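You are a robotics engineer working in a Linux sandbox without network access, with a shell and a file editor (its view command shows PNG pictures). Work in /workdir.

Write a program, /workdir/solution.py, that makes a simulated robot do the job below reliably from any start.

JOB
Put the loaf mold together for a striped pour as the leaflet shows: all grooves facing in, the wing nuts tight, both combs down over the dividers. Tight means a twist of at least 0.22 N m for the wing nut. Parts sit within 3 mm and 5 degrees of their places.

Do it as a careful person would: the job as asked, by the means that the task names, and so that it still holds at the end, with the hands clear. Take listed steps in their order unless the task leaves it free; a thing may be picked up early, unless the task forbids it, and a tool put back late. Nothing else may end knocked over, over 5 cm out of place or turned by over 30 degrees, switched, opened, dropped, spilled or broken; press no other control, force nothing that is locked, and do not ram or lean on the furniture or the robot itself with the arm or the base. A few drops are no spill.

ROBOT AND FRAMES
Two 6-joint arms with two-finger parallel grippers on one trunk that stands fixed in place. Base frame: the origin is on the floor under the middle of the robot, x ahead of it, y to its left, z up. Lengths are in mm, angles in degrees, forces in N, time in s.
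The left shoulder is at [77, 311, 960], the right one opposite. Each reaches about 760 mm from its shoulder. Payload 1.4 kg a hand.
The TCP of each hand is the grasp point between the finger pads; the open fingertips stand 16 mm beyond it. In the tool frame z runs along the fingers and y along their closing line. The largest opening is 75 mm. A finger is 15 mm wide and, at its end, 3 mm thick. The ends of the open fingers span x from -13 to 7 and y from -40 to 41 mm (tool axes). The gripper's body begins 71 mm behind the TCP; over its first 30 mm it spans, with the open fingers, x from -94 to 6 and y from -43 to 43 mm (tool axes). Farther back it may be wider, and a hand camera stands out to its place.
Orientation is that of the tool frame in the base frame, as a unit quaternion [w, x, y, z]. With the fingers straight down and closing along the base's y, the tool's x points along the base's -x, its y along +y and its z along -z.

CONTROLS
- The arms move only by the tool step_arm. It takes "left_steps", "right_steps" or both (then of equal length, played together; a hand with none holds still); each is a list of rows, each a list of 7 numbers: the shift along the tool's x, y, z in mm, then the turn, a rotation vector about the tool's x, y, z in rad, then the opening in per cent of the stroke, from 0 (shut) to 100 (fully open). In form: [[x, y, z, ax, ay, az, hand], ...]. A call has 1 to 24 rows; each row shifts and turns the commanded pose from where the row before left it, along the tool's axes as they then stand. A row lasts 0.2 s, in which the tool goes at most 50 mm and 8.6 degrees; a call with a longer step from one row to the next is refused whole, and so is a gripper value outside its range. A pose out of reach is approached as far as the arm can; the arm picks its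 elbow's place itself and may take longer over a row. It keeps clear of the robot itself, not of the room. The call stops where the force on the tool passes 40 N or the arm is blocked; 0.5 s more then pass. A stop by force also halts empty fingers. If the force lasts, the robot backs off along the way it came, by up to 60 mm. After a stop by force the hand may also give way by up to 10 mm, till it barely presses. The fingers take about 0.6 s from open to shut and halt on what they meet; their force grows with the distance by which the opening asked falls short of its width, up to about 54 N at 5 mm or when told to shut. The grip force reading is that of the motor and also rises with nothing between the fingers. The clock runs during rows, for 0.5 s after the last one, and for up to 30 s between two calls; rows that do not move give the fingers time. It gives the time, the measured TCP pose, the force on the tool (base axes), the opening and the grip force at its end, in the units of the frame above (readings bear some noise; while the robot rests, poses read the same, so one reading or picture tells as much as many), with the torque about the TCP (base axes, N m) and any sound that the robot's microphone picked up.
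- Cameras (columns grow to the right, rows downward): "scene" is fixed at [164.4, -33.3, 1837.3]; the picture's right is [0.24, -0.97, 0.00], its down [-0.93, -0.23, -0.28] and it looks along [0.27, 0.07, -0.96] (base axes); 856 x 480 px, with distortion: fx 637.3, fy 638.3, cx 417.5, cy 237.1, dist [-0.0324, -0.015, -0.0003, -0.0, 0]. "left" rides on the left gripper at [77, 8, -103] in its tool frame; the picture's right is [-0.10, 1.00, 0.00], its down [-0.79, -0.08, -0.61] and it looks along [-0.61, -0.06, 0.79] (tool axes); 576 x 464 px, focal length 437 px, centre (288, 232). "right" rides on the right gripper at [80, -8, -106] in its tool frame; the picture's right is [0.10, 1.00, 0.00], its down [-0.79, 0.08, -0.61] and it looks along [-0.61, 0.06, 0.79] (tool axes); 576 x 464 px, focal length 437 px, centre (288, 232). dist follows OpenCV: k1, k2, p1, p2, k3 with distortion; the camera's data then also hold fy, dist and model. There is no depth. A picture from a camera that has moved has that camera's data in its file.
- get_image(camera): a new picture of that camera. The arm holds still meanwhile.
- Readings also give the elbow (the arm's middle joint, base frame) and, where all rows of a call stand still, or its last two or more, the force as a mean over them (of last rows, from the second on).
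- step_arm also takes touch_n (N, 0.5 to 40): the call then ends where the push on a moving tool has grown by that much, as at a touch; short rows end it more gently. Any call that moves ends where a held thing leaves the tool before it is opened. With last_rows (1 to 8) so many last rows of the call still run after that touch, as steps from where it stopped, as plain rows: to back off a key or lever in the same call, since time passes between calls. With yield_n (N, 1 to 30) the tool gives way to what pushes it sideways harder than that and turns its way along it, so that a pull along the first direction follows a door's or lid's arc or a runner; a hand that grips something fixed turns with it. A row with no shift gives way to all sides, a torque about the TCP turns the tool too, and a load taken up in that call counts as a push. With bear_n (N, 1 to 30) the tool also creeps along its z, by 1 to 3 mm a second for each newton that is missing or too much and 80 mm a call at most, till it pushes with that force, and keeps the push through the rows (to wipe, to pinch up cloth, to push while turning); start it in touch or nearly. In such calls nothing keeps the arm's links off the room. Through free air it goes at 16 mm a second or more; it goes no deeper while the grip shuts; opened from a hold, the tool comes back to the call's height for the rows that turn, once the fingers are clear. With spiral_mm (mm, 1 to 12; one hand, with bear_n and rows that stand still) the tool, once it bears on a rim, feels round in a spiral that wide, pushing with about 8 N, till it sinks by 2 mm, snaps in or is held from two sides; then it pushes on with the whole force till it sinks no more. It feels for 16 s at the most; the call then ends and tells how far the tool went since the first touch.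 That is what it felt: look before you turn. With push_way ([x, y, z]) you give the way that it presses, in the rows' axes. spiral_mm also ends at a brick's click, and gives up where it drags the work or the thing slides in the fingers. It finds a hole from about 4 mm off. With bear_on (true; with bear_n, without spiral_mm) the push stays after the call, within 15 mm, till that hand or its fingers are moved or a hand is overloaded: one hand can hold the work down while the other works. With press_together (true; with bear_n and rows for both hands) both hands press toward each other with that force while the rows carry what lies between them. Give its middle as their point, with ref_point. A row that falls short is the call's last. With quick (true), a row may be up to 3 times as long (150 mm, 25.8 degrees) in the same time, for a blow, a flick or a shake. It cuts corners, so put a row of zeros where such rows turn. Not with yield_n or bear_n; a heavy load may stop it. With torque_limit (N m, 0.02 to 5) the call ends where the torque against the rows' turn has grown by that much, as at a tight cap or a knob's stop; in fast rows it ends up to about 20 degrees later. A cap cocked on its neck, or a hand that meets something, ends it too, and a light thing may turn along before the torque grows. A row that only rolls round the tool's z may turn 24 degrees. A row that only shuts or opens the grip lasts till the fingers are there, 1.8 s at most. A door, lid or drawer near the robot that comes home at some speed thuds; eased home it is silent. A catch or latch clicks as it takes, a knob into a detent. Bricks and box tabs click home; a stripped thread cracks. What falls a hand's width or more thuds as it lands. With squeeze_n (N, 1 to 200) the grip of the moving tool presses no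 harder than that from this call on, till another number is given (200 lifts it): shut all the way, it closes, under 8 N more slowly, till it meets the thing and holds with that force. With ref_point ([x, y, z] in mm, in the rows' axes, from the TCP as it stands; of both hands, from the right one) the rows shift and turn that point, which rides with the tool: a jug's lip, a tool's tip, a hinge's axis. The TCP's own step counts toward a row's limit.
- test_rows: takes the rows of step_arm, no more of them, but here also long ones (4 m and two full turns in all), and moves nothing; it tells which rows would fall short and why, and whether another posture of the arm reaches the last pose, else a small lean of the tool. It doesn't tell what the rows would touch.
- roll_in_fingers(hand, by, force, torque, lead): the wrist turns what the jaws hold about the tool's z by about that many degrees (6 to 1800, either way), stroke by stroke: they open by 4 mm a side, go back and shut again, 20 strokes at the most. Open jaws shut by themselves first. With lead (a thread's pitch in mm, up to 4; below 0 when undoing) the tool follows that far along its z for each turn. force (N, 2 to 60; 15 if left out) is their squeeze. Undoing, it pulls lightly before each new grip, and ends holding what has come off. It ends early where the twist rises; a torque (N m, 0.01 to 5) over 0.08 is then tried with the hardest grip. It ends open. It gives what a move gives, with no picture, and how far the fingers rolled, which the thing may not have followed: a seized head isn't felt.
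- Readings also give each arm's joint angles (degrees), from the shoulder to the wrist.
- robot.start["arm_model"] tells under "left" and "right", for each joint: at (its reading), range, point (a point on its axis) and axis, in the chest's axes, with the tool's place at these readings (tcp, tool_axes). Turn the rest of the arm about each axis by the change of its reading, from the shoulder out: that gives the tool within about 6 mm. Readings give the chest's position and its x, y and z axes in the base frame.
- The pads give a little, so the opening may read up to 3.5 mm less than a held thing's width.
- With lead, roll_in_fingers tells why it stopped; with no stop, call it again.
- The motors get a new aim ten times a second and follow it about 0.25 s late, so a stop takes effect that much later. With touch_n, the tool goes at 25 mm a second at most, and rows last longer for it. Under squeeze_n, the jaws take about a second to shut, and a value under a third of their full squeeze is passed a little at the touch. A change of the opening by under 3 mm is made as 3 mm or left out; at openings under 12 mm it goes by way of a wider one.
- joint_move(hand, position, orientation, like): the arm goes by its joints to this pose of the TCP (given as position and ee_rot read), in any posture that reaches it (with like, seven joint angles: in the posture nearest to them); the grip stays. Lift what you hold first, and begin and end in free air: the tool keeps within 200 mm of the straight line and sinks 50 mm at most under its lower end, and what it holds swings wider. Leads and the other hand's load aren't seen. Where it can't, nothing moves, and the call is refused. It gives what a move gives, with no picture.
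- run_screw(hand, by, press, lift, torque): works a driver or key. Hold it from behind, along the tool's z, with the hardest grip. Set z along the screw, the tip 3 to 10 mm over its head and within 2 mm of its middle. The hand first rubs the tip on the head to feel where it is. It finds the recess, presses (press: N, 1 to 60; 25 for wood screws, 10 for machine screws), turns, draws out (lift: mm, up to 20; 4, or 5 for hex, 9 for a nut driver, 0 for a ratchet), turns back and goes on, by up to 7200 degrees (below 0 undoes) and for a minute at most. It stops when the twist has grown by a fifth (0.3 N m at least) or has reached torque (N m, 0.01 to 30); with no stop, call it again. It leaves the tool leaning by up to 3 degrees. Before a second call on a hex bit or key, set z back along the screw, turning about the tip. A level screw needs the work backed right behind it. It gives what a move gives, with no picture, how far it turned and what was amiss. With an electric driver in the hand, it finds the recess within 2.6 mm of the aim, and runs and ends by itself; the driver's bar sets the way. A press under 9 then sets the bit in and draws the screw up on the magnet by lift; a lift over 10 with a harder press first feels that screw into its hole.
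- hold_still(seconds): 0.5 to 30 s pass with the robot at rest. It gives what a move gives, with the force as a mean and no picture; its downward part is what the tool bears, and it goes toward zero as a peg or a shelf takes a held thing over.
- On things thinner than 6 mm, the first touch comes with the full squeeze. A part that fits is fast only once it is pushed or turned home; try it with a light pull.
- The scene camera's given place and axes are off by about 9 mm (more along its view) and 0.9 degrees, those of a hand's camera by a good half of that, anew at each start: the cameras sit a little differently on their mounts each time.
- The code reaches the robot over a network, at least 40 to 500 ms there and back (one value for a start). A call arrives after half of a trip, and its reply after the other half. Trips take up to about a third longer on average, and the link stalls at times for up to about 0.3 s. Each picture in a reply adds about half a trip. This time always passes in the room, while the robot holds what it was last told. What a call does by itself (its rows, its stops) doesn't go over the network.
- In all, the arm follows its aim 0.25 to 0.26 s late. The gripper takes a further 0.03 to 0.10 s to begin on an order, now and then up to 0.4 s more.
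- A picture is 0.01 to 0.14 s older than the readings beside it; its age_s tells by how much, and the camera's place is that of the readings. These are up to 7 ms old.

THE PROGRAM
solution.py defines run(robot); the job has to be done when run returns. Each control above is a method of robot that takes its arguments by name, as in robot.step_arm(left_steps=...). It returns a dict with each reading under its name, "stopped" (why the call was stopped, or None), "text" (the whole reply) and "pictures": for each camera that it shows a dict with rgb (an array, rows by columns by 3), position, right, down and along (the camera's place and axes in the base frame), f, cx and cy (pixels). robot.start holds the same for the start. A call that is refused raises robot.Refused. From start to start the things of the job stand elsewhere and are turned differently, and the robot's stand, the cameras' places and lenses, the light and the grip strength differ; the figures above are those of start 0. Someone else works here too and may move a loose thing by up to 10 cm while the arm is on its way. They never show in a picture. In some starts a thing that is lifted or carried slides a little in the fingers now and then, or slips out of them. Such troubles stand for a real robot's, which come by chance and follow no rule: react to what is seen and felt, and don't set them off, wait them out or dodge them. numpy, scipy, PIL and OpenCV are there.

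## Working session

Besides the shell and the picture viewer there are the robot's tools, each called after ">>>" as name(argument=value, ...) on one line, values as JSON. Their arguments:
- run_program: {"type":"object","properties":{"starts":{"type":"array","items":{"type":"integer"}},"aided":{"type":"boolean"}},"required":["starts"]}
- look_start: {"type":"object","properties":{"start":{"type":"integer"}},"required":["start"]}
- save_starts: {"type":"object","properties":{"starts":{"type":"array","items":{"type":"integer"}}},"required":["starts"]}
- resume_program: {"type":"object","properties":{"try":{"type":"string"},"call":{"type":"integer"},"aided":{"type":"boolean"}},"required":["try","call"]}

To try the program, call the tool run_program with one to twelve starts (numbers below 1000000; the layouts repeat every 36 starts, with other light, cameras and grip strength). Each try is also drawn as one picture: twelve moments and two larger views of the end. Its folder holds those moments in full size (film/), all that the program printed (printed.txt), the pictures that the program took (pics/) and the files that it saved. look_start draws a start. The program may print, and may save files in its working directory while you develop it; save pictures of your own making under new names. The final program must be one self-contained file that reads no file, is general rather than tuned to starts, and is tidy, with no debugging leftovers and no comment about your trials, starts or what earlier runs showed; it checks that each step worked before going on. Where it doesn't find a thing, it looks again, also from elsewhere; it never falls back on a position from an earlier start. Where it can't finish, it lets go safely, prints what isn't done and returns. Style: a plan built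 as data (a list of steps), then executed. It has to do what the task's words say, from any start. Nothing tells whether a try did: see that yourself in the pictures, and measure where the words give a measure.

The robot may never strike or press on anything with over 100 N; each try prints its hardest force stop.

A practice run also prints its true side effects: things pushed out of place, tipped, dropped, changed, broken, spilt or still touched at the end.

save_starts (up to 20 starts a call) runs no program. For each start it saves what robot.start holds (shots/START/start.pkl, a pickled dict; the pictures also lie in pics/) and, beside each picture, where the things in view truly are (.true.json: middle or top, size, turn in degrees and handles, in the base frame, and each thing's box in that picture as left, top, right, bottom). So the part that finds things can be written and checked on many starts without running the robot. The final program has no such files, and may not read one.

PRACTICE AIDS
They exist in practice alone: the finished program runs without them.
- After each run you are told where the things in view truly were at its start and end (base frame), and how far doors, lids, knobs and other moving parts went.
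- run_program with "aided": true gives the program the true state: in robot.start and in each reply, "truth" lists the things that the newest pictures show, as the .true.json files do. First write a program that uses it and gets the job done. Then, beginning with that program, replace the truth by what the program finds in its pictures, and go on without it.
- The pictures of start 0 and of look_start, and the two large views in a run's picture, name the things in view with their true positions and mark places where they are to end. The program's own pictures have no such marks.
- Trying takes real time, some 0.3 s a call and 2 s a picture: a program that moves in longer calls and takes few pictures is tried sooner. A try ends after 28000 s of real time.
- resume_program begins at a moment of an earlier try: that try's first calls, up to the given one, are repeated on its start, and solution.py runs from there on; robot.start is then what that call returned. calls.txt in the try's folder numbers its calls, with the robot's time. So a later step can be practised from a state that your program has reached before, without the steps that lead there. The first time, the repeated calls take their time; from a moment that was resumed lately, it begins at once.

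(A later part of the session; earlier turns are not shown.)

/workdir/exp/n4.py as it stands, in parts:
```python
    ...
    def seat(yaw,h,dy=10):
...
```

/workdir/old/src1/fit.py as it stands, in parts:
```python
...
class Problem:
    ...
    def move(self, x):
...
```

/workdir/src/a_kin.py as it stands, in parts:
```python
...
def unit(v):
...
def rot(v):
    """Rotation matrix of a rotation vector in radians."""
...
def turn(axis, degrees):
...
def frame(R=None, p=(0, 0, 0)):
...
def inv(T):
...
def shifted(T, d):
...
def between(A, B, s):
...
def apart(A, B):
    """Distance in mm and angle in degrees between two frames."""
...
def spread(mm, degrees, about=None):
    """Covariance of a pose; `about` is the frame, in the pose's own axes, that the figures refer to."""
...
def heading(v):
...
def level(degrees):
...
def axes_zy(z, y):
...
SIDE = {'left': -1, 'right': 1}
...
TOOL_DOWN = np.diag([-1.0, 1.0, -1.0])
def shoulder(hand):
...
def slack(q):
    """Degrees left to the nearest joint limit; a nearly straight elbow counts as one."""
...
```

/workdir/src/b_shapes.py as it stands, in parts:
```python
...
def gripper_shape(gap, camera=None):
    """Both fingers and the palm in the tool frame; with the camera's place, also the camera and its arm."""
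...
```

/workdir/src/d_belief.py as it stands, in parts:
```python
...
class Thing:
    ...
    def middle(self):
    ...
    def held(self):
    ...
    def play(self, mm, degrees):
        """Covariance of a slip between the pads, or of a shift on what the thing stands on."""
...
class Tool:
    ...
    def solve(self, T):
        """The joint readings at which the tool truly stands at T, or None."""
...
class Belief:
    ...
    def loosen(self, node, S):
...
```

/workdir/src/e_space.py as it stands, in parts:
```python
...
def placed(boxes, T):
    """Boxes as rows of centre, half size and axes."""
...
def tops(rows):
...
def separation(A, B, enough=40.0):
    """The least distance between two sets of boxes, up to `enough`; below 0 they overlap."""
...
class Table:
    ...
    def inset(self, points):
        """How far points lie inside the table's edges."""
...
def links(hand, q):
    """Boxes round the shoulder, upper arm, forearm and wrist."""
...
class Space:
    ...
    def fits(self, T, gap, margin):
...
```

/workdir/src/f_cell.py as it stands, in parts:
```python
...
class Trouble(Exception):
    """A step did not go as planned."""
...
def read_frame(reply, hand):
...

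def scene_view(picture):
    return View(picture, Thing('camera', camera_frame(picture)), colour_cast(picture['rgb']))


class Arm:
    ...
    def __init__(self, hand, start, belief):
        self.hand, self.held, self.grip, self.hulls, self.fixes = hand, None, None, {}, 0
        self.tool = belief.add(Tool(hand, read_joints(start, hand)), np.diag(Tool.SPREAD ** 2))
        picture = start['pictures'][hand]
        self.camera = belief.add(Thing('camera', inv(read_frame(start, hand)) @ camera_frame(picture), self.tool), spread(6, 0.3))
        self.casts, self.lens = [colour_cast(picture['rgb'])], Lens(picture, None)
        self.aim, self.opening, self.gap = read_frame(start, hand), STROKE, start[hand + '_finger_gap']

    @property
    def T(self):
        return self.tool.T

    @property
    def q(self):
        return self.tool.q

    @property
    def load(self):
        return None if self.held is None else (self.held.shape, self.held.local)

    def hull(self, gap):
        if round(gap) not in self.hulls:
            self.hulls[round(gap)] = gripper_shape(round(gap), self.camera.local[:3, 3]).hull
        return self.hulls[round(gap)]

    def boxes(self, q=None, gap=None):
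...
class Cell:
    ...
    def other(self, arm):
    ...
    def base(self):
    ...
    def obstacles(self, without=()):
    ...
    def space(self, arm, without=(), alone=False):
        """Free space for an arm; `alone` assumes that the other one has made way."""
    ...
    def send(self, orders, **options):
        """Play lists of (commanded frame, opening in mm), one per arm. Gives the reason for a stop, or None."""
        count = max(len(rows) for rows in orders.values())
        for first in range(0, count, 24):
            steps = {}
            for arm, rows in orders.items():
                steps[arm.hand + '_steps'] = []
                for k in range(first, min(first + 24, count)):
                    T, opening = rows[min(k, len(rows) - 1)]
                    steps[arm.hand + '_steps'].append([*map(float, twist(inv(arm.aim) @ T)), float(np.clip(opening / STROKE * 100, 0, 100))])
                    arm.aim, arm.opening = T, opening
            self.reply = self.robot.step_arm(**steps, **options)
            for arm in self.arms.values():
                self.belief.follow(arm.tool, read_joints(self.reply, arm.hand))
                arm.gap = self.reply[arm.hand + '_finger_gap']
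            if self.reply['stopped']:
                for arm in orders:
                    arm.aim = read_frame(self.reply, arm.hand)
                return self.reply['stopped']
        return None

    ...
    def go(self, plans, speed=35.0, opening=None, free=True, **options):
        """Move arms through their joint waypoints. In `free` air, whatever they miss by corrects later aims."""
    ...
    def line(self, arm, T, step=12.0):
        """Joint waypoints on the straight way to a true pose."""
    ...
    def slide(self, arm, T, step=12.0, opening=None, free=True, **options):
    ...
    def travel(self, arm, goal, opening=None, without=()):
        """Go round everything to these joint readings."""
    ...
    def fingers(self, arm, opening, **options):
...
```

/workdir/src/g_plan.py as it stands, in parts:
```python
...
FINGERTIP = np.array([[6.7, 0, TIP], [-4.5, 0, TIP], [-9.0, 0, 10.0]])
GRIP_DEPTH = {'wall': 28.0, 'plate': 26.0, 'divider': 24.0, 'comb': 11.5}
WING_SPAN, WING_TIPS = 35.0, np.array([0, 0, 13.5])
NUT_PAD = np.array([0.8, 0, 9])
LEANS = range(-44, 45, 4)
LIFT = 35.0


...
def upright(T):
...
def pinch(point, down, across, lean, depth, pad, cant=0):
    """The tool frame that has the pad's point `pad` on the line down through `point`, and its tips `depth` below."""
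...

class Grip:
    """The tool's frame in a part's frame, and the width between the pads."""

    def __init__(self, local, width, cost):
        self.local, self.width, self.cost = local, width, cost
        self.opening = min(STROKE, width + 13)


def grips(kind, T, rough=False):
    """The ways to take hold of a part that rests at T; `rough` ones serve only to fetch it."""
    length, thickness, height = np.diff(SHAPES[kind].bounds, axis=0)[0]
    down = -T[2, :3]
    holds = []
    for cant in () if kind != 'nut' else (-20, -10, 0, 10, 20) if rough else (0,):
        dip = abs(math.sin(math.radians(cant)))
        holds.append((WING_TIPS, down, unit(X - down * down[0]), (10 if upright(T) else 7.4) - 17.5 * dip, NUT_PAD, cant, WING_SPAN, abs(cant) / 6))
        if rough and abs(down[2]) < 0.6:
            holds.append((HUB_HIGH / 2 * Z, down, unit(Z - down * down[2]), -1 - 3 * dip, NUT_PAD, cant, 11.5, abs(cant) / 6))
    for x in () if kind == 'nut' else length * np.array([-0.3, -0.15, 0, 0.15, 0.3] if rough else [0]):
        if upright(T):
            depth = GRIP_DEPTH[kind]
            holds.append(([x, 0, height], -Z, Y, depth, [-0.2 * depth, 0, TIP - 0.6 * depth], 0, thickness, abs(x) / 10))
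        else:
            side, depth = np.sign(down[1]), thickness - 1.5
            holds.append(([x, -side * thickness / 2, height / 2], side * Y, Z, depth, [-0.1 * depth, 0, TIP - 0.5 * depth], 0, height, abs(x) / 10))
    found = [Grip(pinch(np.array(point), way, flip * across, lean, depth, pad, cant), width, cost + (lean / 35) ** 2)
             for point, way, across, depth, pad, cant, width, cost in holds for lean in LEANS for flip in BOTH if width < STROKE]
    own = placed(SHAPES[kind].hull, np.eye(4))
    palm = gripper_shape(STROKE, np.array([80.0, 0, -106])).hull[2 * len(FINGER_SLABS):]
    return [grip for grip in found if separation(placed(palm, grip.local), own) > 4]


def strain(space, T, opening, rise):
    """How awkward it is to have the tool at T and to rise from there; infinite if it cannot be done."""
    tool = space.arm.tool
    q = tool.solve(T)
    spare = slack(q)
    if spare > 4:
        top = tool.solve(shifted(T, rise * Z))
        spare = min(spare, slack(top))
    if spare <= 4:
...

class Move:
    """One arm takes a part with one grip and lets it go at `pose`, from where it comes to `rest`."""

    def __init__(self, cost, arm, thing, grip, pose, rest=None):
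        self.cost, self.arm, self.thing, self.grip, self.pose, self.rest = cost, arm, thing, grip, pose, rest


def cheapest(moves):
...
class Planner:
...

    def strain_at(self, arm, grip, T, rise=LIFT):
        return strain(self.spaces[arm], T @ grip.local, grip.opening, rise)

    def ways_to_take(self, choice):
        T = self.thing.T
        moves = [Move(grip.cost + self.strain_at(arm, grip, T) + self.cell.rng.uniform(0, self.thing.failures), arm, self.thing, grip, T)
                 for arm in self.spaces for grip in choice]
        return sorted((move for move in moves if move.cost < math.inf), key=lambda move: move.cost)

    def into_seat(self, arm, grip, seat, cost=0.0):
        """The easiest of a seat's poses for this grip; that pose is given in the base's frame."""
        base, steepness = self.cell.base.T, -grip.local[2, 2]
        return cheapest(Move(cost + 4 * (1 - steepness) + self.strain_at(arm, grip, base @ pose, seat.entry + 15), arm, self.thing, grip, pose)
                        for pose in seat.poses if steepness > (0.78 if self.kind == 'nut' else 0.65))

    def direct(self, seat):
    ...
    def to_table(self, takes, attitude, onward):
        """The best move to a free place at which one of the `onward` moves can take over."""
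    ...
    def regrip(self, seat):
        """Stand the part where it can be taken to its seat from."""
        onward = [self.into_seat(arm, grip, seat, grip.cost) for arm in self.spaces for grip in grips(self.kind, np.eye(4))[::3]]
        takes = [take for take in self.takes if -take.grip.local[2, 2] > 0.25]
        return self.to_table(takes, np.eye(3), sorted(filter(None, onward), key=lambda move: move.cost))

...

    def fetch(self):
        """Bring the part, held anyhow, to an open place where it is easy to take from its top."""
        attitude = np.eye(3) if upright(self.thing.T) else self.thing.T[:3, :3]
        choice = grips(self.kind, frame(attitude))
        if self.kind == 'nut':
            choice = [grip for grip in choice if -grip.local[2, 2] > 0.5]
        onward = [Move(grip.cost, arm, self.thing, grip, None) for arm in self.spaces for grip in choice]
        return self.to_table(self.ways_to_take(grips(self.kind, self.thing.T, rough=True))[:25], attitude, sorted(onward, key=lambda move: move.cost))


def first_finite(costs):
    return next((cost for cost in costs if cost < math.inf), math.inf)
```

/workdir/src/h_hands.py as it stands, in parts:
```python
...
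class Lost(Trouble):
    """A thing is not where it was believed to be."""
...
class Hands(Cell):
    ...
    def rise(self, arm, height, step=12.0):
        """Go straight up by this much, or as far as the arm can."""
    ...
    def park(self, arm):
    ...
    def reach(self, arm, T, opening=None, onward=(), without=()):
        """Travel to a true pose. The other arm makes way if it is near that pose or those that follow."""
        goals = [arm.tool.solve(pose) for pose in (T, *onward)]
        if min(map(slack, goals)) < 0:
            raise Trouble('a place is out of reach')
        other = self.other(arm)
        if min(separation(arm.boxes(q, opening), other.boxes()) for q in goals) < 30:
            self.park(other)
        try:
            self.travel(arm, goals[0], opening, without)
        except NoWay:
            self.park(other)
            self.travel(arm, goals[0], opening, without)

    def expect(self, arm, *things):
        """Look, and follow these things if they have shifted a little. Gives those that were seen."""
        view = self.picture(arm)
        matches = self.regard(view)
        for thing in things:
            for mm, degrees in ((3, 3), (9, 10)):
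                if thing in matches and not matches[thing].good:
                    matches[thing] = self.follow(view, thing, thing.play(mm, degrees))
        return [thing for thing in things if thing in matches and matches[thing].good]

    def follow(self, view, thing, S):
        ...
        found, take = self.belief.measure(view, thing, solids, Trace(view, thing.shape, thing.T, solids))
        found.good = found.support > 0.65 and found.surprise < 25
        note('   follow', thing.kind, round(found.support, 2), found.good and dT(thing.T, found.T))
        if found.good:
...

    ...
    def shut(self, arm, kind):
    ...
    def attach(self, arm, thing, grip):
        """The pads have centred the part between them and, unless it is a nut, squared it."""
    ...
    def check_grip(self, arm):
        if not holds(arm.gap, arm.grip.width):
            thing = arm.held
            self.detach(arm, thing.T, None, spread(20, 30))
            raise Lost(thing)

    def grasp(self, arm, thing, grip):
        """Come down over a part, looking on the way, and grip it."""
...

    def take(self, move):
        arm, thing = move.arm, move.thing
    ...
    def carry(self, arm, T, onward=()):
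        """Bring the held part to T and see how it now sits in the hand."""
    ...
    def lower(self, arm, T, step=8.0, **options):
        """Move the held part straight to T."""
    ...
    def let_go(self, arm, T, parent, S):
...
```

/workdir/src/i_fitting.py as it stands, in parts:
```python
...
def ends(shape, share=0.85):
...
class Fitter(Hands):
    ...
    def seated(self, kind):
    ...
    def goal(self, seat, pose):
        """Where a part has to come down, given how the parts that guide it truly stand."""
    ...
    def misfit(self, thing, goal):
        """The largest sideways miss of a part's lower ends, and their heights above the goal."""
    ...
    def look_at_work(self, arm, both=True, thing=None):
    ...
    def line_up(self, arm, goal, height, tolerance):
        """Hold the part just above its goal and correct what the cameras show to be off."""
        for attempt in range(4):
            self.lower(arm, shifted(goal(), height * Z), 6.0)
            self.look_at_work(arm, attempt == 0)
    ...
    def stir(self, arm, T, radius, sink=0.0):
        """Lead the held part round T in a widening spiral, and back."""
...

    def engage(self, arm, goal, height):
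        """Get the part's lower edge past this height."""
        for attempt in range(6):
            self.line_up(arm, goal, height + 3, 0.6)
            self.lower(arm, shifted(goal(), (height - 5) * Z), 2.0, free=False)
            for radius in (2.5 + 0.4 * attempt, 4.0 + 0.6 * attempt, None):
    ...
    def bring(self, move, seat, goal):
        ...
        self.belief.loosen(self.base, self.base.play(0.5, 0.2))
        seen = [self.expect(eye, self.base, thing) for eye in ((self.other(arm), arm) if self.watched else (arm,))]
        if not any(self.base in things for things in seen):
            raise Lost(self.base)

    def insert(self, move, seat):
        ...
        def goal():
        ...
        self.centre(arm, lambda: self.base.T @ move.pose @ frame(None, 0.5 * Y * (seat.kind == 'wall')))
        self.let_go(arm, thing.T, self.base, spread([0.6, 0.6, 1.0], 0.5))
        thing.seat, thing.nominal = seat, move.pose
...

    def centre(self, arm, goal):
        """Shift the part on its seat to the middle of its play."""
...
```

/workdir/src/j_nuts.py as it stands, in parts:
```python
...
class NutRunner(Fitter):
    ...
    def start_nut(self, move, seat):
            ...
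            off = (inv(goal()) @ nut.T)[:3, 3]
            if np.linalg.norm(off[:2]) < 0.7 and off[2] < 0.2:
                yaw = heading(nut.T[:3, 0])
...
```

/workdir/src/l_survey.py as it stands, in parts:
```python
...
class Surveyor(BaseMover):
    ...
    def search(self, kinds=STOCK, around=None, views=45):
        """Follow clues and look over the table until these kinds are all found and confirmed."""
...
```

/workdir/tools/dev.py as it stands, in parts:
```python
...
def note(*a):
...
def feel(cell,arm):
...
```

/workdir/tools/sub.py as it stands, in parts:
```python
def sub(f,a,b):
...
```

View /workdir/pics/a.png

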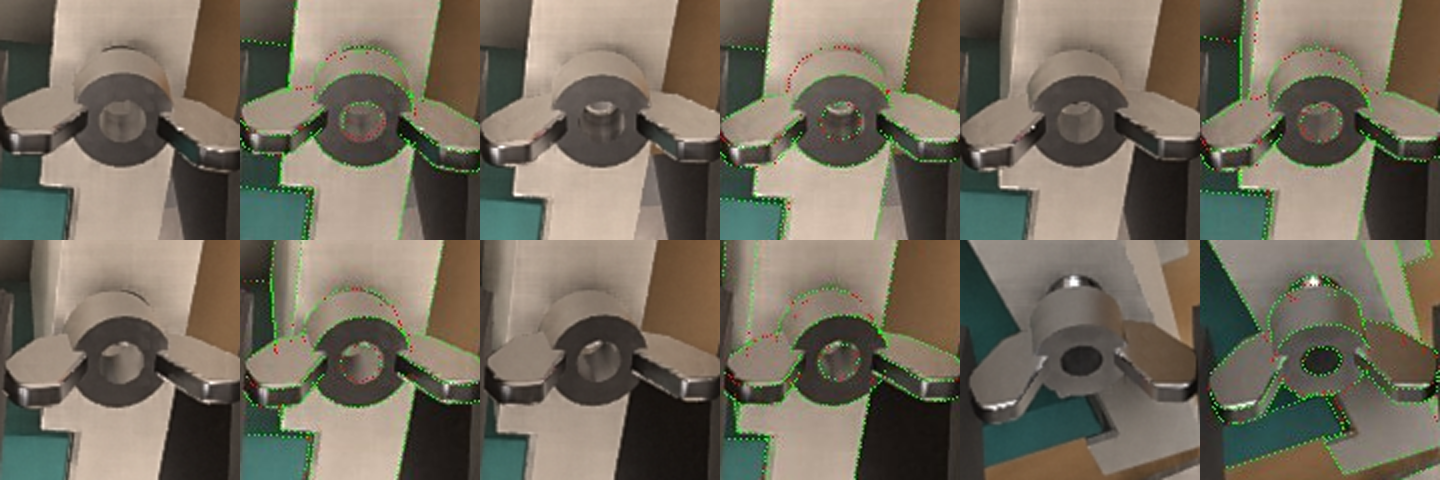

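```bash
cd /workdir; cat tools/sub.py; cat tools/all.py | head -20; sed -n 1,12p src/a_kin.py
python - <<'E'
import re
f='src/g_plan.py'; s=open(f).read()
a=s.index('class Grip:'); b=s.index('class Move:')
s=s[:a]+'''class Grip:
    """The tool's frame in a part's frame, the way along which it comes in, and the width between the pads."""

    def __init__(self, local, way, width, cost):
        self.local, self.way, self.width, self.cost = local, way, width, cost
        self.opening, self.steepness = min(STROKE, width + 13), -local[2, 2]
        self.on_top = way[2] < -0.99

    def at(self, T, back=0.0):
        """The tool's frame for a part at T, this far before it gets there."""
        return T @ shifted(self.local, -back * self.way)


def nut_holds(down, rough):
    """By the wing tips, or roughly by the hub's two ends."""
    holds = []
    for cant in (-30, -20, -10, 0, 10, 20, 30) if rough else (0,):
        dip = abs(math.sin(math.radians(cant)))
        holds.append((WING_TIPS, down, unit(X - down * down[0]), (10 if down[2] < -0.8 else 7.4) - 17.5 * dip, NUT_PAD, cant, WING_SPAN, abs(cant) / 6))
        if rough and abs(down[2]) < 0.6:
            holds.append((HUB_HIGH / 2 * Z, down, unit(Z - down * down[2]), -1 - 3 * dip, NUT_PAD, cant, 11.5, 1 + abs(cant) / 6))
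    return holds


def slab_holds(kind, down, rough):
    """By the two faces at the top; if the part has fallen over, also at its other edges or across its height."""
    length, thickness, height = np.diff(SHAPES[kind].bounds, axis=0)[0]
    shifts, depth = length * np.array([-0.3, -0.15, 0, 0.15, 0.3] if rough else [0]), GRIP_DEPTH[kind]
    holds = [([x, 0, height], -Z, Y, depth, thickness, abs(x) / 10) for x in shifts]
    if rough and down[2] > -0.95:
        side = math.copysign(1, down[1])
        holds += [([x, 0, z], way, Y, 12.0, thickness, 2 + abs(x) / 10) for x in shifts for z, way in ((height, -Z), (0, Z))]
        holds += [([s * length / 2, 0, z * height], -s * X, Y, 16.0, thickness, length / 25) for s in BOTH for z in (0.2, 0.5, 0.8)]
        holds += [([x, -side * thickness / 2, height / 2], side * Y, Z, deep, height, cost + abs(x) / 25)
                  for x in shifts for deep, cost in ((thickness - 1.5, 0), (0.6 * thickness, 2))]
    return [(point, way, across, deep, [-0.2 * deep, 0, TIP - 0.6 * deep], 0, width, cost)
            for point, way, across, deep, width, cost in holds if way @ down > -0.2 and width < STROKE]


def grips(kind, T, rough=False):
    """The ways to take hold of a part that rests at T; `rough` ones are second best."""
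    down = -T[2, :3]
    holds = nut_holds(down, rough) if kind == 'nut' else slab_holds(kind, down, rough)
    found = [Grip(pinch(np.array(point), way, flip * across, lean, depth, pad, cant), way, width, cost + (lean / 35) ** 2)
             for point, way, across, depth, pad, cant, width, cost in holds for lean in (ROUGH_LEANS if rough else LEANS) for flip in BOTH]
    own = placed(SHAPES[kind].hull, np.eye(4))
    palm = gripper_shape(STROKE, np.array([80.0, 0, -106])).hull[2 * len(FINGER_SLABS):]
    return [grip for grip in found if separation(placed(palm, grip.local), own) > 4]


def strain(space, T, opening, rise, way=-Z):
    """How awkward it is to bring the tool to T over this last stretch of its way; infinite if it cannot be done."""
    tool = space.arm.tool
    q = tool.solve(T)
    spare = slack(q)
    if spare > 4:
        top = tool.solve(shifted(T, -rise * way))
        spare = min(spare, slack(top))
    if spare <= 4:
        return math.inf
    room = space.room(q, opening, None, 12)
    if room < 3 or space.room(top, opening, None, 12) < 6:
        return math.inf
    return 20 / spare + 12 / room


'''+s[b:]
s=s.replace("LEANS = range(-44, 45, 4)\n","LEANS, ROUGH_LEANS = range(-44, 45, 4), range(-56, 57, 7)\n").replace("LIFT = 35.0\n","LIFT, SWEEP_OPENING = 35.0, 9.0\n")
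s=s.replace('''    def strain_at(self, arm, grip, T, rise=LIFT):
        return strain(self.spaces[arm], T @ grip.local, grip.opening, rise)
''','''    def strain_at(self, arm, grip, T, rise=LIFT, way=-Z):
        return strain(self.spaces[arm], grip.at(T), grip.opening, rise, way)

    def coming_in(self, arm, grip, T):
        return self.strain_at(arm, grip, T, LIFT, T[:3, :3] @ grip.way)

    def whim(self):
        """After a failure, other choices get their chance."""
        return self.cell.rng.uniform(0, self.thing.failures)
''')
s=s.replace('''        moves = [Move(grip.cost + self.strain_at(arm, grip, T) + self.cell.rng.uniform(0, self.thing.failures), arm, self.thing, grip, T)
                 for arm in self.spaces for grip in choice]
''','''        moves = [Move(grip.cost + self.coming_in(arm, grip, T) + self.whim(), arm, self.thing, grip, T) for arm in self.spaces for grip in choice]
''')
s=s.replace('''        base, steepness = self.cell.base.T, -grip.local[2, 2]
        return cheapest(Move(cost + 4 * (1 - steepness) + self.strain_at(arm, grip, base @ pose, seat.entry + 15), arm, self.thing, grip, pose)
                        for pose in seat.poses if steepness > (0.78 if self.kind == 'nut' else 0.65))
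''','''        fit = grip.steepness > 0.78 and grip.width == WING_SPAN if self.kind == 'nut' else grip.steepness > 0.65 and grip.on_top
        cost += 4 * (1 - grip.steepness)
        return cheapest(Move(cost + self.strain_at(arm, grip, self.cell.base.T @ pose, seat.entry + 15) + self.whim(), arm, self.thing, grip, pose)
                        for pose in seat.poses if fit)
''')
s=s.replace("if -take.grip.local[2, 2] > 0.25]","if take.grip.steepness > 0.25]").replace("if -grip.local[2, 2] > 0.5]","if grip.steepness > 0.5]")
a=s.index('    def fetch(self):'); b=s.index('def first_finite')
s=s[:a]+'''    def rough_takes(self):
        return self.ways_to_take(grips(self.kind, self.thing.T, rough=True))

    def fetch(self):
        """Bring the part, held anyhow, to an open place where it is easy to take."""
        attitude = np.eye(3) if upright(self.thing.T) else self.thing.T[:3, :3]
        if self.kind != 'nut' and not upright(self.thing.T):
            attitude = rot(np.cross(attitude[:, 1] * np.sign(attitude[2, 1]), Z)) @ attitude
        choice = [grip for grip in grips(self.kind, frame(attitude), self.kind != 'nut') if grip.cost < 1.7 and (self.kind != 'nut' or grip.steepness > 0.5)]
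        onward = [Move(grip.cost, arm, self.thing, grip, None) for arm in self.spaces for grip in choice]
        return self.to_table(self.rough_takes()[:25], attitude, sorted(onward, key=lambda move: move.cost))

    def pass_on(self, take, seat):
        """Where in the air, and how, the other hand takes the part by its top from the hand that has it."""
        giver, taker, rng, moves = take.arm, self.cell.other(take.arm), self.cell.rng, []
        hand = np.vstack([placed(giver.hull(take.grip.opening), take.grip.at(np.eye(4), back)) for back in (0, 20)])
        choice = [grip for grip in grips(self.kind, np.eye(4), rough=True) if grip.steepness > 0.8
                  and all(separation(placed(taker.hull(grip.opening), grip.at(np.eye(4), back)), hand) > 7 for back in (0, 25, 50))]
        costs = [grip.cost + getattr(self.into_seat(taker, grip, seat), 'cost', 12) for grip in choice]
        for k in np.argsort(costs)[rng.integers(min(10, len(choice)), size=1200)] if choice else ():
            a, b = take.grip.local[:3, 2], choice[k].local[:3, 2]
            apart_from = unit(a - b + rng.normal(0, 0.05, 3))
            R = rot(rng.normal(0, [0.3, 0.4, 0.6])) @ axes_zy(SIDE[giver.hand] * Y, -Z) @ axes_zy(apart_from, a + b + rng.normal(0, 0.1, 3)).T
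            T = frame(R, rng.uniform([280, -160, TABLE + 100], [520, 160, TABLE + 280]) - R @ self.thing.shape.middle)
            cost = take.cost + costs[k] + (T[2, 3] - TABLE) / 150 + self.coming_in(giver, take.grip, T)
            cost += self.coming_in(taker, choice[k], T) if cost < math.inf else 0
            if cost < math.inf and separation(placed(self.thing.shape.hull, T), self.obstacles) > 30:
                qa, qb = giver.tool.solve(take.grip.at(T)), taker.tool.solve(choice[k].at(T))
                if min(separation(links(giver.hand, qa), taker.boxes(qb)), separation(links(taker.hand, qb), giver.boxes(qa))) > 20:
                    moves.append(Move(cost, taker, self.thing, choice[k], T))
            if len(moves) == 30:
                break
        return cheapest(moves)

    def take_to_pass_on(self, seat):
        """A rough hold from which the part gets to its seat, if need be by way of the other hand."""
        takes = self.rough_takes()
        direct = [(self.into_seat(take.arm, take.grip, seat, take.cost), take) for take in takes[:40]]
        options = [pair for pair in direct if pair[0]] or [(self.pass_on(take, seat), take) for take in takes[:8] + takes[8:64:7]]
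        return min((pair for pair in options if pair[0]), key=lambda pair: pair[0].cost, default=(None, None))[1]

    def awkwardness(self, point):
        """How hemmed in, or how far out of reach, a part would be at this point."""
        dot, tall = placed(np.zeros((1, 2, 3)), frame(None, point + 60 * Z)), self.obstacles[tops(self.obstacles) > point[2] + 25]
        far = min(np.linalg.norm((point - shoulder(hand))[:2]) for hand in SIDE)
        return (110 - separation(dot, tall, 110)) / 10 + max(0, far - 450) / 10 + max(0, 60 - self.cell.table.inset(point)) / 10

    def sweep(self):
        """A stroke of the fingertips that slides the part to where it is easier to get at. Gives the tool's first pose and the part's last."""
        thing, rng, moves = self.thing, self.cell.rng, []
        own, floor = placed(thing.shape.hull, thing.T), self.cell.floor(thing.middle[None, :2])[0]
        others = self.cell.obstacles([thing])
        others = others[tops(others) > floor + 4]
        room = min(6, separation(own, others))
        for _ in range(4000):
            bearing = rng.uniform(0, 360) if self.kind == 'nut' else heading(thing.T[:3, 0]) + 90 * rng.integers(4)
            arm, stroke = list(self.spaces)[rng.integers(2)], level(bearing) * rng.uniform(20, 80)
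            way = [shifted(thing.T, share * stroke) for share in (0.25, 0.5, 0.75, 1)]
            if self.cell.table.inset(thing.middle + stroke) < 25 or min(separation(placed(thing.shape.hull, T), others) for T in way) < room - 1:
                continue
            R = turn(level(rng.uniform(0, 360)), rng.uniform(0, 62)) @ turn(Z, rng.uniform(0, 360)) @ TOOL_DOWN
            tips = np.vstack([FINGERTIP + s * (SWEEP_OPENING / 2 + 3) * Y for s in BOTH]) @ R.T
            T = frame(R, [*(thing.middle - tips.mean(0))[:2], floor + min(3.0, thing.shape.bounds[1, 1] - 1.5) - tips[:, 2].min()])
            if slack(arm.tool.solve(T)) < 0:
                continue
            first = next(pose for pose in (shifted(T, -back * level(bearing)) for back in range(12, 400, 4))
                         if separation(placed(arm.hull(SWEEP_OPENING), pose), own) > 4)
            last = shifted(first, stroke + 4 * level(bearing))
            cost = self.awkwardness(thing.middle + stroke) + self.whim() + apart(first, T)[0] / 15
            for pose in (first, between(first, last, 0.5), last):
                cost += strain(self.spaces[arm], pose, SWEEP_OPENING, LIFT) / 3 if cost < math.inf else 0
            if cost < math.inf:
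                moves.append(Move(cost, arm, thing, Grip(inv(thing.T) @ first, -thing.T[2, :3], SWEEP_OPENING - 13, 0), last, way[-1]))
            if len(moves) == 60:
                break
        return cheapest(moves)


'''+s[b:]
open(f,'w').write(s)
E
sed -n 95,116p src/a_kin.py; sed -n 183,190p src/a_kin.py; sed -n 255,303p src/c_fit.py; cat exp/t_full.py
```

```text
def sub(f,a,b):
    f='/workdir/'+f if not f.startswith('/') else f
    s=open(f).read(); assert s.count(a)==1,(f,a[:80],s.count(a)); open(f,'w').write(s.replace(a,b))
import glob as _g
for _f in sorted(_g.glob('/workdir/src/*.py'))+['/workdir/tools/dbg.py']: exec(compile(open(_f).read(),_f,'exec'))
import math
import time
import numpy as np
import cv2
from scipy.sparse.csgraph import dijkstra
from scipy.spatial.transform import Rotation

# ---------------------------------------------------------------- frames

X, Y, Z = np.eye(3)




def level(degrees):
    return np.array([math.cos(math.radians(degrees)), math.sin(math.radians(degrees)), 0.0])


def axes_zy(z, y):
    z = unit(z)
    y = unit(y - z * (np.asarray(y, float) @ z))
    return np.column_stack([np.cross(y, z), y, z])


# ---------------------------------------------------------------- arms

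SIDE = {'left': -1, 'right': 1}
OTHER = {'left': 'right', 'right': 'left'}
LIMITS = np.array([[-148, 173], [-88, 118], [2, 175], [-88, 88], [2, 178], [-118, 118]], float)
UPPER, FORE, FORE_BEND = 264.0, math.hypot(245, 60), math.atan2(60, 245)
WRIST, HAND, CRANK = 74.0, 166.3, 44.0
TOOL_DOWN = np.diag([-1.0, 1.0, -1.0])




def slack(q):
    """Degrees left to the nearest joint limit; a nearly straight elbow counts as one."""
    if q is None:
        return -99.0
    return float(min((q - LIMITS[:, 0]).min(), (LIMITS[:, 1] - q).min(), (q[2] - 25) * 0.5))


class Match:
    """The pose near T, within the covariance S, at which a shape's edges lie on the picture's.

    A trace that was made at another pose than T already lies on these edges, and there is no search."""

    def __init__(self, view, shape, T, S, solids, trace):
        self.T, self.support, self.seen = trace.T, 0.0, 0.0
        H = np.linalg.inv(S)
        reach = int(min(60, 3 * trace.doubt(S) + 3)) if np.allclose(trace.T, T) else 0
        while trace.count and reach > 6:
            trace.probe(reach)
            self.T = self.T @ untwist(trace.search(twist(inv(self.T) @ T), S, H, reach))
            trace, reach = Trace(view, shape, self.T, solids), reach * 2 // 5
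        if not trace.count:
            return
        trace.probe(5)
        # The points of one edge share its error, so a long edge counts for less than their sum.
        weight = trace.weight / (1 + 0.08 * np.bincount(trace.edge, trace.weight))[trace.edge]
        x, self.information = trace.settle(np.zeros(6), twist(inv(self.T) @ T), H, (2, 1.5, 1.2, 1, 1, 0.8, 0.7, 0.7), weight)
        self.T = self.T @ untwist(x)
        self.shift = twist(inv(T) @ self.T)
        self.surprise = float(self.shift @ H @ self.shift)
        self.seen, self.support = trace.seen, float(trace.weight @ trace.support(x) / trace.seen)


def face_points(shape, eye, count=160):
    """Points spread over the faces of a shape that look toward the eye."""
    rng = np.random.default_rng(1)
    size = shape.boxes[:, 1] - shape.boxes[:, 0]
    way = eye - shape.boxes.mean(1)
    area = (size.prod(1)[:, None] / size * np.abs(way) / np.linalg.norm(way, axis=1, keepdims=True)).ravel()
    box, axis = np.divmod(rng.choice(len(area), count, p=area / area.sum()), 3)
    share = rng.uniform(0.1, 0.9, (count, 3))
    share[np.arange(count), axis] = way[box, axis] > 0
    return shape.boxes[box, 0] + share * size[box]


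def presence(view, shape, T, solids):
    """How much of the shape's visible surface has its colour, and which share of that surface is visible."""
    eye = view.T[:3, 3]
    points = apply(T, face_points(shape, apply(inv(T), eye)))
    uv = view.project(points)
    shown = view.shows(points) & ~sight(points, eye, solids)[0]
    if not shown.any():
        return 0.0, 0.0
    colour = 'metal' if shape.colour == 'white' else shape.colour
    return float(lookup(view.share[colour], uv[shown]).mean()), float(shown.mean())
__name__='x'
exec(open('/workdir/exp/t_base.py').read())
lean=lambda m:round(math.degrees(math.acos(min(1,-(m.thing.T@m.grip.local)[2,2]))))
show=lambda m:f'{m.arm.hand[0]}{lean(m)}({m.cost:.0f})'
def note(*a): pass
for s in eval(sys.argv[1]):
    c=offline_cell(s); out=[]; t0=time.time()
    c.take=lambda m:out.append(m.thing.kind[0]+show(m))
    c.put_down=lambda m:setattr(m.thing,'local',m.rest)
    c.tow=lambda site:setattr(c.base,'local',site)
    c.stand_nuts(); out.append("|"); c.place_base(); out.append("|"); c.stand_nuts(); out.append("|")
    for seat in WALL_SEATS+PLATE_SEATS+NUT_SEATS+DIVIDER_SEATS+COMB_SEATS:
        txt=seat.kind[0].upper()
        for n in range(4):
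            P=[Planner(c,th) for th in c.all(seat.kind) if th.parent is None]
            if not P: txt+='?'; break
            m=cheapest(p.direct(seat) for p in P)
            if m: txt+=show(m); m.thing.local,m.thing.parent=m.pose,c.base; break
            m=cheapest(p.regrip(seat) for p in P); sep='>'
            if not m: m=cheapest(p.fetch() for p in P); sep='~'
            if not m or n==3: th=P[0].thing; txt+='FAIL'+str(th.middle.round()); th.local,th.parent=seat.poses[0],c.base; break
            txt+=show(m)+sep; m.thing.local=m.rest
        out.append(txt)
    print(s,c.base.T[:2,3].round(),f'{site_cost(c.base.T):.0f}',' '.join(out),f'{time.time()-t0:.0f}s',flush=True)
```

```bash
cd /workdir; python - <<'E'
import sys; sys.path.insert(0,'tools')
from sub import sub
g='src/g_plan.py'
sub(g,'''    def __init__(self, local, way, width, cost):
        self.local, self.way, self.width, self.cost = local, way, width, cost
        self.opening, self.steepness = min(STROKE, width + 13), -local[2, 2]
''','''    def __init__(self, local, way, width, cost=0.0, margin=13.0):
        self.local, self.way, self.width, self.cost = local, way, width, cost
        self.opening, self.steepness = min(STROKE, width + margin), -local[2, 2]
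''')
sub(g,"SWEEP_OPENING - 13, 0), last","SWEEP_OPENING, margin=0), last")
sub(g,"Gives the tool's first pose and the part's last.",'The move\'s pose is the tool\'s last.')
sub('src/a_kin.py',"import math\nimport time\n","import math\nimport re\nimport time\n")
f='src/f_cell.py'
sub(f,'''        for first in range(0, count, 24):
            steps = {}
            for arm, rows in orders.items():
                steps[arm.hand + '_steps'] = []
''','''        for first in range(0, count, 24):
            steps, aims = {}, {arm: [arm.aim] for arm in orders}
            for arm, rows in orders.items():
                steps[arm.hand + '_steps'] = []
''')
sub(f,'''                    arm.aim, arm.opening = T, opening
''','''                    arm.aim, arm.opening = T, opening
                    aims[arm].append(T)
''')
sub(f,'''                arm.gap = self.reply[arm.hand + '_finger_gap']
            if self.reply['stopped']:
                for arm in orders:
                    arm.aim = read_frame(self.reply, arm.hand)
''','''                arm.gap, arm.squeeze = self.reply[arm.hand + '_finger_gap'], self.reply[arm.hand + '_grasp_force']
            if self.reply['stopped']:
                for arm in orders:
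                    arm.aim = aim_after(self.reply['stopped'], aims[arm], read_frame(self.reply, arm.hand))
''')
sub(f,'''def scene_view(picture):''','''def aim_after(stop, aims, measured):
    """The commanded pose once a call has stopped: after a touch it stays on its row's line."""
    row = re.search(r"row (\\d+).*row's line", stop)
    if not row:
        return measured
    before, aim = aims[int(row[1]) - 1:int(row[1]) + 1]
    way = (aim - before)[:3, 3] + 1e-6 * Z
    return shifted(aim, way * ((measured - aim)[:3, 3] @ way) / (way @ way))


def scene_view(picture):''')
sub(f,"        self.aim, self.opening, self.gap = read_frame(start, hand), STROKE, start[hand + '_finger_gap']\n",
      "        self.aim, self.opening, self.gap, self.squeeze = read_frame(start, hand), STROKE, start[hand + '_finger_gap'], 0.0\n")
sub(f,'''    def hull(self, gap):''','''    @property
    def hold(self):
        """The grip as it has turned out."""
        return Grip(inv(self.held.local), self.grip.way, self.grip.width)

    def hull(self, gap):''')
h='src/h_hands.py'
sub(h,'''        if min(separation(arm.boxes(q, opening), other.boxes()) for q in goals) < 30:
            self.park(other)
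        try:
            self.travel(arm, goals[0], opening, without)
        except NoWay:
            self.park(other)
''','''        if not other.held and min(separation(arm.boxes(q, opening), other.boxes()) for q in goals) < 30:
            self.park(other)
        try:
            self.travel(arm, goals[0], opening, without)
        except NoWay:
            if other.held:
                raise
            self.park(other)
''')
sub(h,"        found.good = found.support > 0.65 and found.surprise < 25\n","        found.good = found.support > 0.65 and found.surprise < 25 and found.seen > (15 if thing.kind == 'nut' else 35)\n")
sub(h,'''        if not holds(arm.gap, arm.grip.width):
            thing = arm.held
''','''        if not holds(arm.gap, arm.grip.width) or arm.squeeze < 3:
            thing = arm.held
''')
s=open(h).read()
a=s.index('    def grasp(self'); b=s.index('    def take(self')
s=s[:a]+'''    def come_in(self, arm, thing, grip):
        """Bring the open fingers to a part, looking on the way."""
        note('TAKE', thing.kind, arm.hand, thing.middle, 'lean', round(math.degrees(math.acos(-grip.at(thing.T)[2, 2]))), grip.way, grip.width)
        start = next((back for back in (75, 55) if self.space(arm, alone=True).fits(grip.at(thing.T, back), grip.opening, 15)), LIFT)
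        self.reach(arm, grip.at(thing.T, start), grip.opening, [grip.at(thing.T)])
        if thing.held:
            self.check_grip(self.other(arm))
        if not self.expect(arm, thing):
            raise Lost(thing)
        for back in [LIFT - 10 * (thing.kind == 'nut')] * (start > LIFT) + [18] * (grip.opening < grip.width + 8) + [8, 0]:
            if self.slide(arm, grip.at(thing.T, back), 6.0, free=back > 0, touch_n=7) and apart(arm.T, grip.at(thing.T, back))[0] > 3:
                note('   blocked', back, dT(grip.at(thing.T), arm.T), feel(self, arm))
                self.slide(arm, grip.at(thing.T, start))
                raise Trouble(f'the hand is blocked at a {thing.kind}')
            if back:
                self.expect(arm, thing)
        note('   at grip', dT(grip.at(thing.T), arm.T))

    def grasp(self, arm, thing, grip):
        thing.failures += 1
        self.come_in(arm, thing, grip)
        self.shut(arm, thing.kind)
        note('   shut', feel(self, arm))
        if not holds(arm.gap, grip.width):
            self.fingers(arm, grip.opening)
            self.belief.loosen(thing, thing.play(3, 10))
            self.slide(arm, shifted(arm.T, -LIFT * thing.T[:3, :3] @ grip.way))
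            raise Trouble(f'missed the grip on a {thing.kind}')
        self.attach(arm, thing, grip)
        thing.failures -= 1

'''+s[b:]
s=s.rstrip('\n')+'''

    def hand_over(self, move):
        """Hold the part out, have the other hand take it by its top, and draw back."""
        taker, giver, thing = move.arm, self.other(move.arm), move.thing
        note('HAND OVER', thing.kind, move.pose[:3, 3])
        self.carry(giver, move.pose)
        self.grasp(taker, thing, move.grip)
        giver.held, giver.tool.load = None, 0.0
        self.go({arm: [arm.q] for arm in (giver, taker)}, free=False)
        self.fingers(giver, giver.grip.opening)
        self.slide(giver, shifted(giver.T, -LIFT * thing.T[:3, :3] @ giver.grip.way), 8.0)
        self.check_grip(taker)
        self.belief.loosen(thing, thing.play(2, 3))
        self.expect(taker, thing)
        note('   in hand', dT(inv(move.grip.local), thing.local))
        self.park(giver)

    def sweep(self, move):
        """Slide a part along with the fingertips."""
        arm, thing = move.arm, move.thing
        note('SWEEP', thing.kind, thing.middle, move.rest[:3, 3])
        thing.failures += 1
        stroke = (move.pose - move.grip.at(thing.T))[:3, 3]
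        self.come_in(arm, thing, move.grip)
        self.slide(arm, shifted(move.grip.at(thing.T), stroke), 5.0, free=False, touch_n=12)
        note('   swept', dT(move.pose, arm.T), feel(self, arm))
        self.slide(arm, shifted(arm.T, -8 * unit(stroke) + 3 * Z), 4.0)
        self.rise(arm, 55)
        self.fingers(arm, STROKE if self.space(arm).room(arm.q, STROKE) > 12 else SWEEP_OPENING)
        self.belief.put(thing, move.rest, None, spread(1, 1))
        self.belief.loosen(thing, thing.play(5, 15 if thing.kind == 'nut' else 4))
        if not self.expect(arm, thing):
            raise Lost(thing)
'''
open(h,'w').write(s)
i='src/i_fitting.py'
sub(i,'''    def engage(self, arm, goal, height):
        """Get the part's lower edge past this height."""
        for attempt in range(6):
            self.line_up(arm, goal, height + 3, 0.6)
''','''    def engage(self, arm, goal, height, above=3.0):
        """Get the part's lower edge past this height."""
        for attempt in range(6):
            self.line_up(arm, goal, height + above, 0.6)
''')
sub(i,'''        seen = [self.expect(eye, self.base, thing) for eye in ((self.other(arm), arm) if self.watched else (arm,))]
        if not any(self.base in things for things in seen):
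            raise Lost(self.base)
''','''        mold = [self.base, *self.seated('wall'), *self.seated('plate')]
        seen = [found for eye in ((self.other(arm), arm) if self.watched else (arm,)) for found in self.expect(eye, self.base, thing)]
        if not any(part in self.in_sight for part in mold) and self.base not in seen:
            raise Lost(self.base)
''')
s=open(i).read()
a=s.index('        self.let_go(arm, thing.T, self.base, spread([0.6'); b=s.index('    def centre(')
s=s[:a]+'''        self.let_go(arm, thing.T, None, np.eye(6))
        self.settle_in(thing, seat, move.pose)
        self.look_at_work(arm, True, thing)
        note('   seated', dT(thing.nominal, thing.local))

    def settle_in(self, thing, seat, pose):
        """The part rests in this seat, somewhere within its play."""
        off = np.clip((inv(self.base.T @ pose) @ thing.T)[:2, 3], -2, 2)
        self.belief.put(thing, pose @ frame(None, [*(0.7 * off), 0]), self.base, spread([0.8, 0.8, 0.5], [0.5, 0.3, 0.5]))
        thing.seat, thing.nominal = seat, pose

    def sink(self, arm, goal):
        """Push the engaged part down to its seat. Where it catches, lift it clear and ease it past."""
        depth = 2 + 25 * arm.tool.load
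        for attempt in range(9):
            self.lower(arm, shifted(goal(), -depth * Z), 4.0, free=False, touch_n=7 + attempt)
            self.look_at_work(arm, attempt > 0)
            heights = self.misfit(arm.held, goal())[1]
            note('   sunk', dT(goal(), arm.held.T), heights, feel(self, arm))
            if heights.mean() < 2.0 + 0.1 * attempt:
                return
            if heights.max() > 6:
                self.belief.loosen(arm.held, arm.held.play(1, 3))
                self.look_at_work(arm, False)
                self.engage(arm, goal, self.misfit(arm.held, goal())[1].max(), 6.0)
            else:
                depth += 4
                self.stir(arm, shifted(goal(), -3 * Z), 2.5 + 0.6 * attempt, 3.0)
        raise Trouble(f'a {arm.held.kind} does not go down')

'''+s[b:]
s=s.replace('''        mold = [self.base, *self.seated('wall'), *self.seated('plate')]
        seen = [found for eye in ((self.other(arm), arm) if self.watched else (arm,)) for found in self.expect(eye, self.base, thing)]
        if not any(part in self.in_sight for part in mold) and self.base not in seen:
            raise Lost(self.base)
''','''        mold = [self.base, *self.seated('wall'), *self.seated('plate')]
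        seen = [part for eye in ((self.other(arm), arm) if self.watched else (arm,)) for part in self.expect(eye, self.base, thing, also=mold)]
        if not any(part in seen for part in mold):
            raise Lost(self.base)
''')
open(i,'w').write(s)
sub(h,'''    def expect(self, arm, *things):
        """Look, and follow these things if they have shifted a little. Gives those that were seen."""
''','''    def expect(self, arm, *things, also=()):
        """Look, and follow these things if they have shifted a little. Gives those that were seen, of the others `also`."""
''')
sub(h,"        return [thing for thing in things if thing in matches and matches[thing].good]","        return [thing for thing in (*things, *also) if thing in matches and matches[thing].good]")
j='src/j_nuts.py'
sub(j,"            if np.linalg.norm(off[:2]) < 0.7 and off[2] < 0.2:","            if math.hypot(np.linalg.norm(off[:2]) / 1.3, max(0, off[2] + 0.4) / 0.7) < 1:")
sub(j,"        for attempt in range(6):\n            self.line_up(arm, goal, 3, 0.7)","        for attempt in range(4):\n            self.line_up(arm, goal, 3 + attempt, 0.7)")
E
```

```text
(no output)
```

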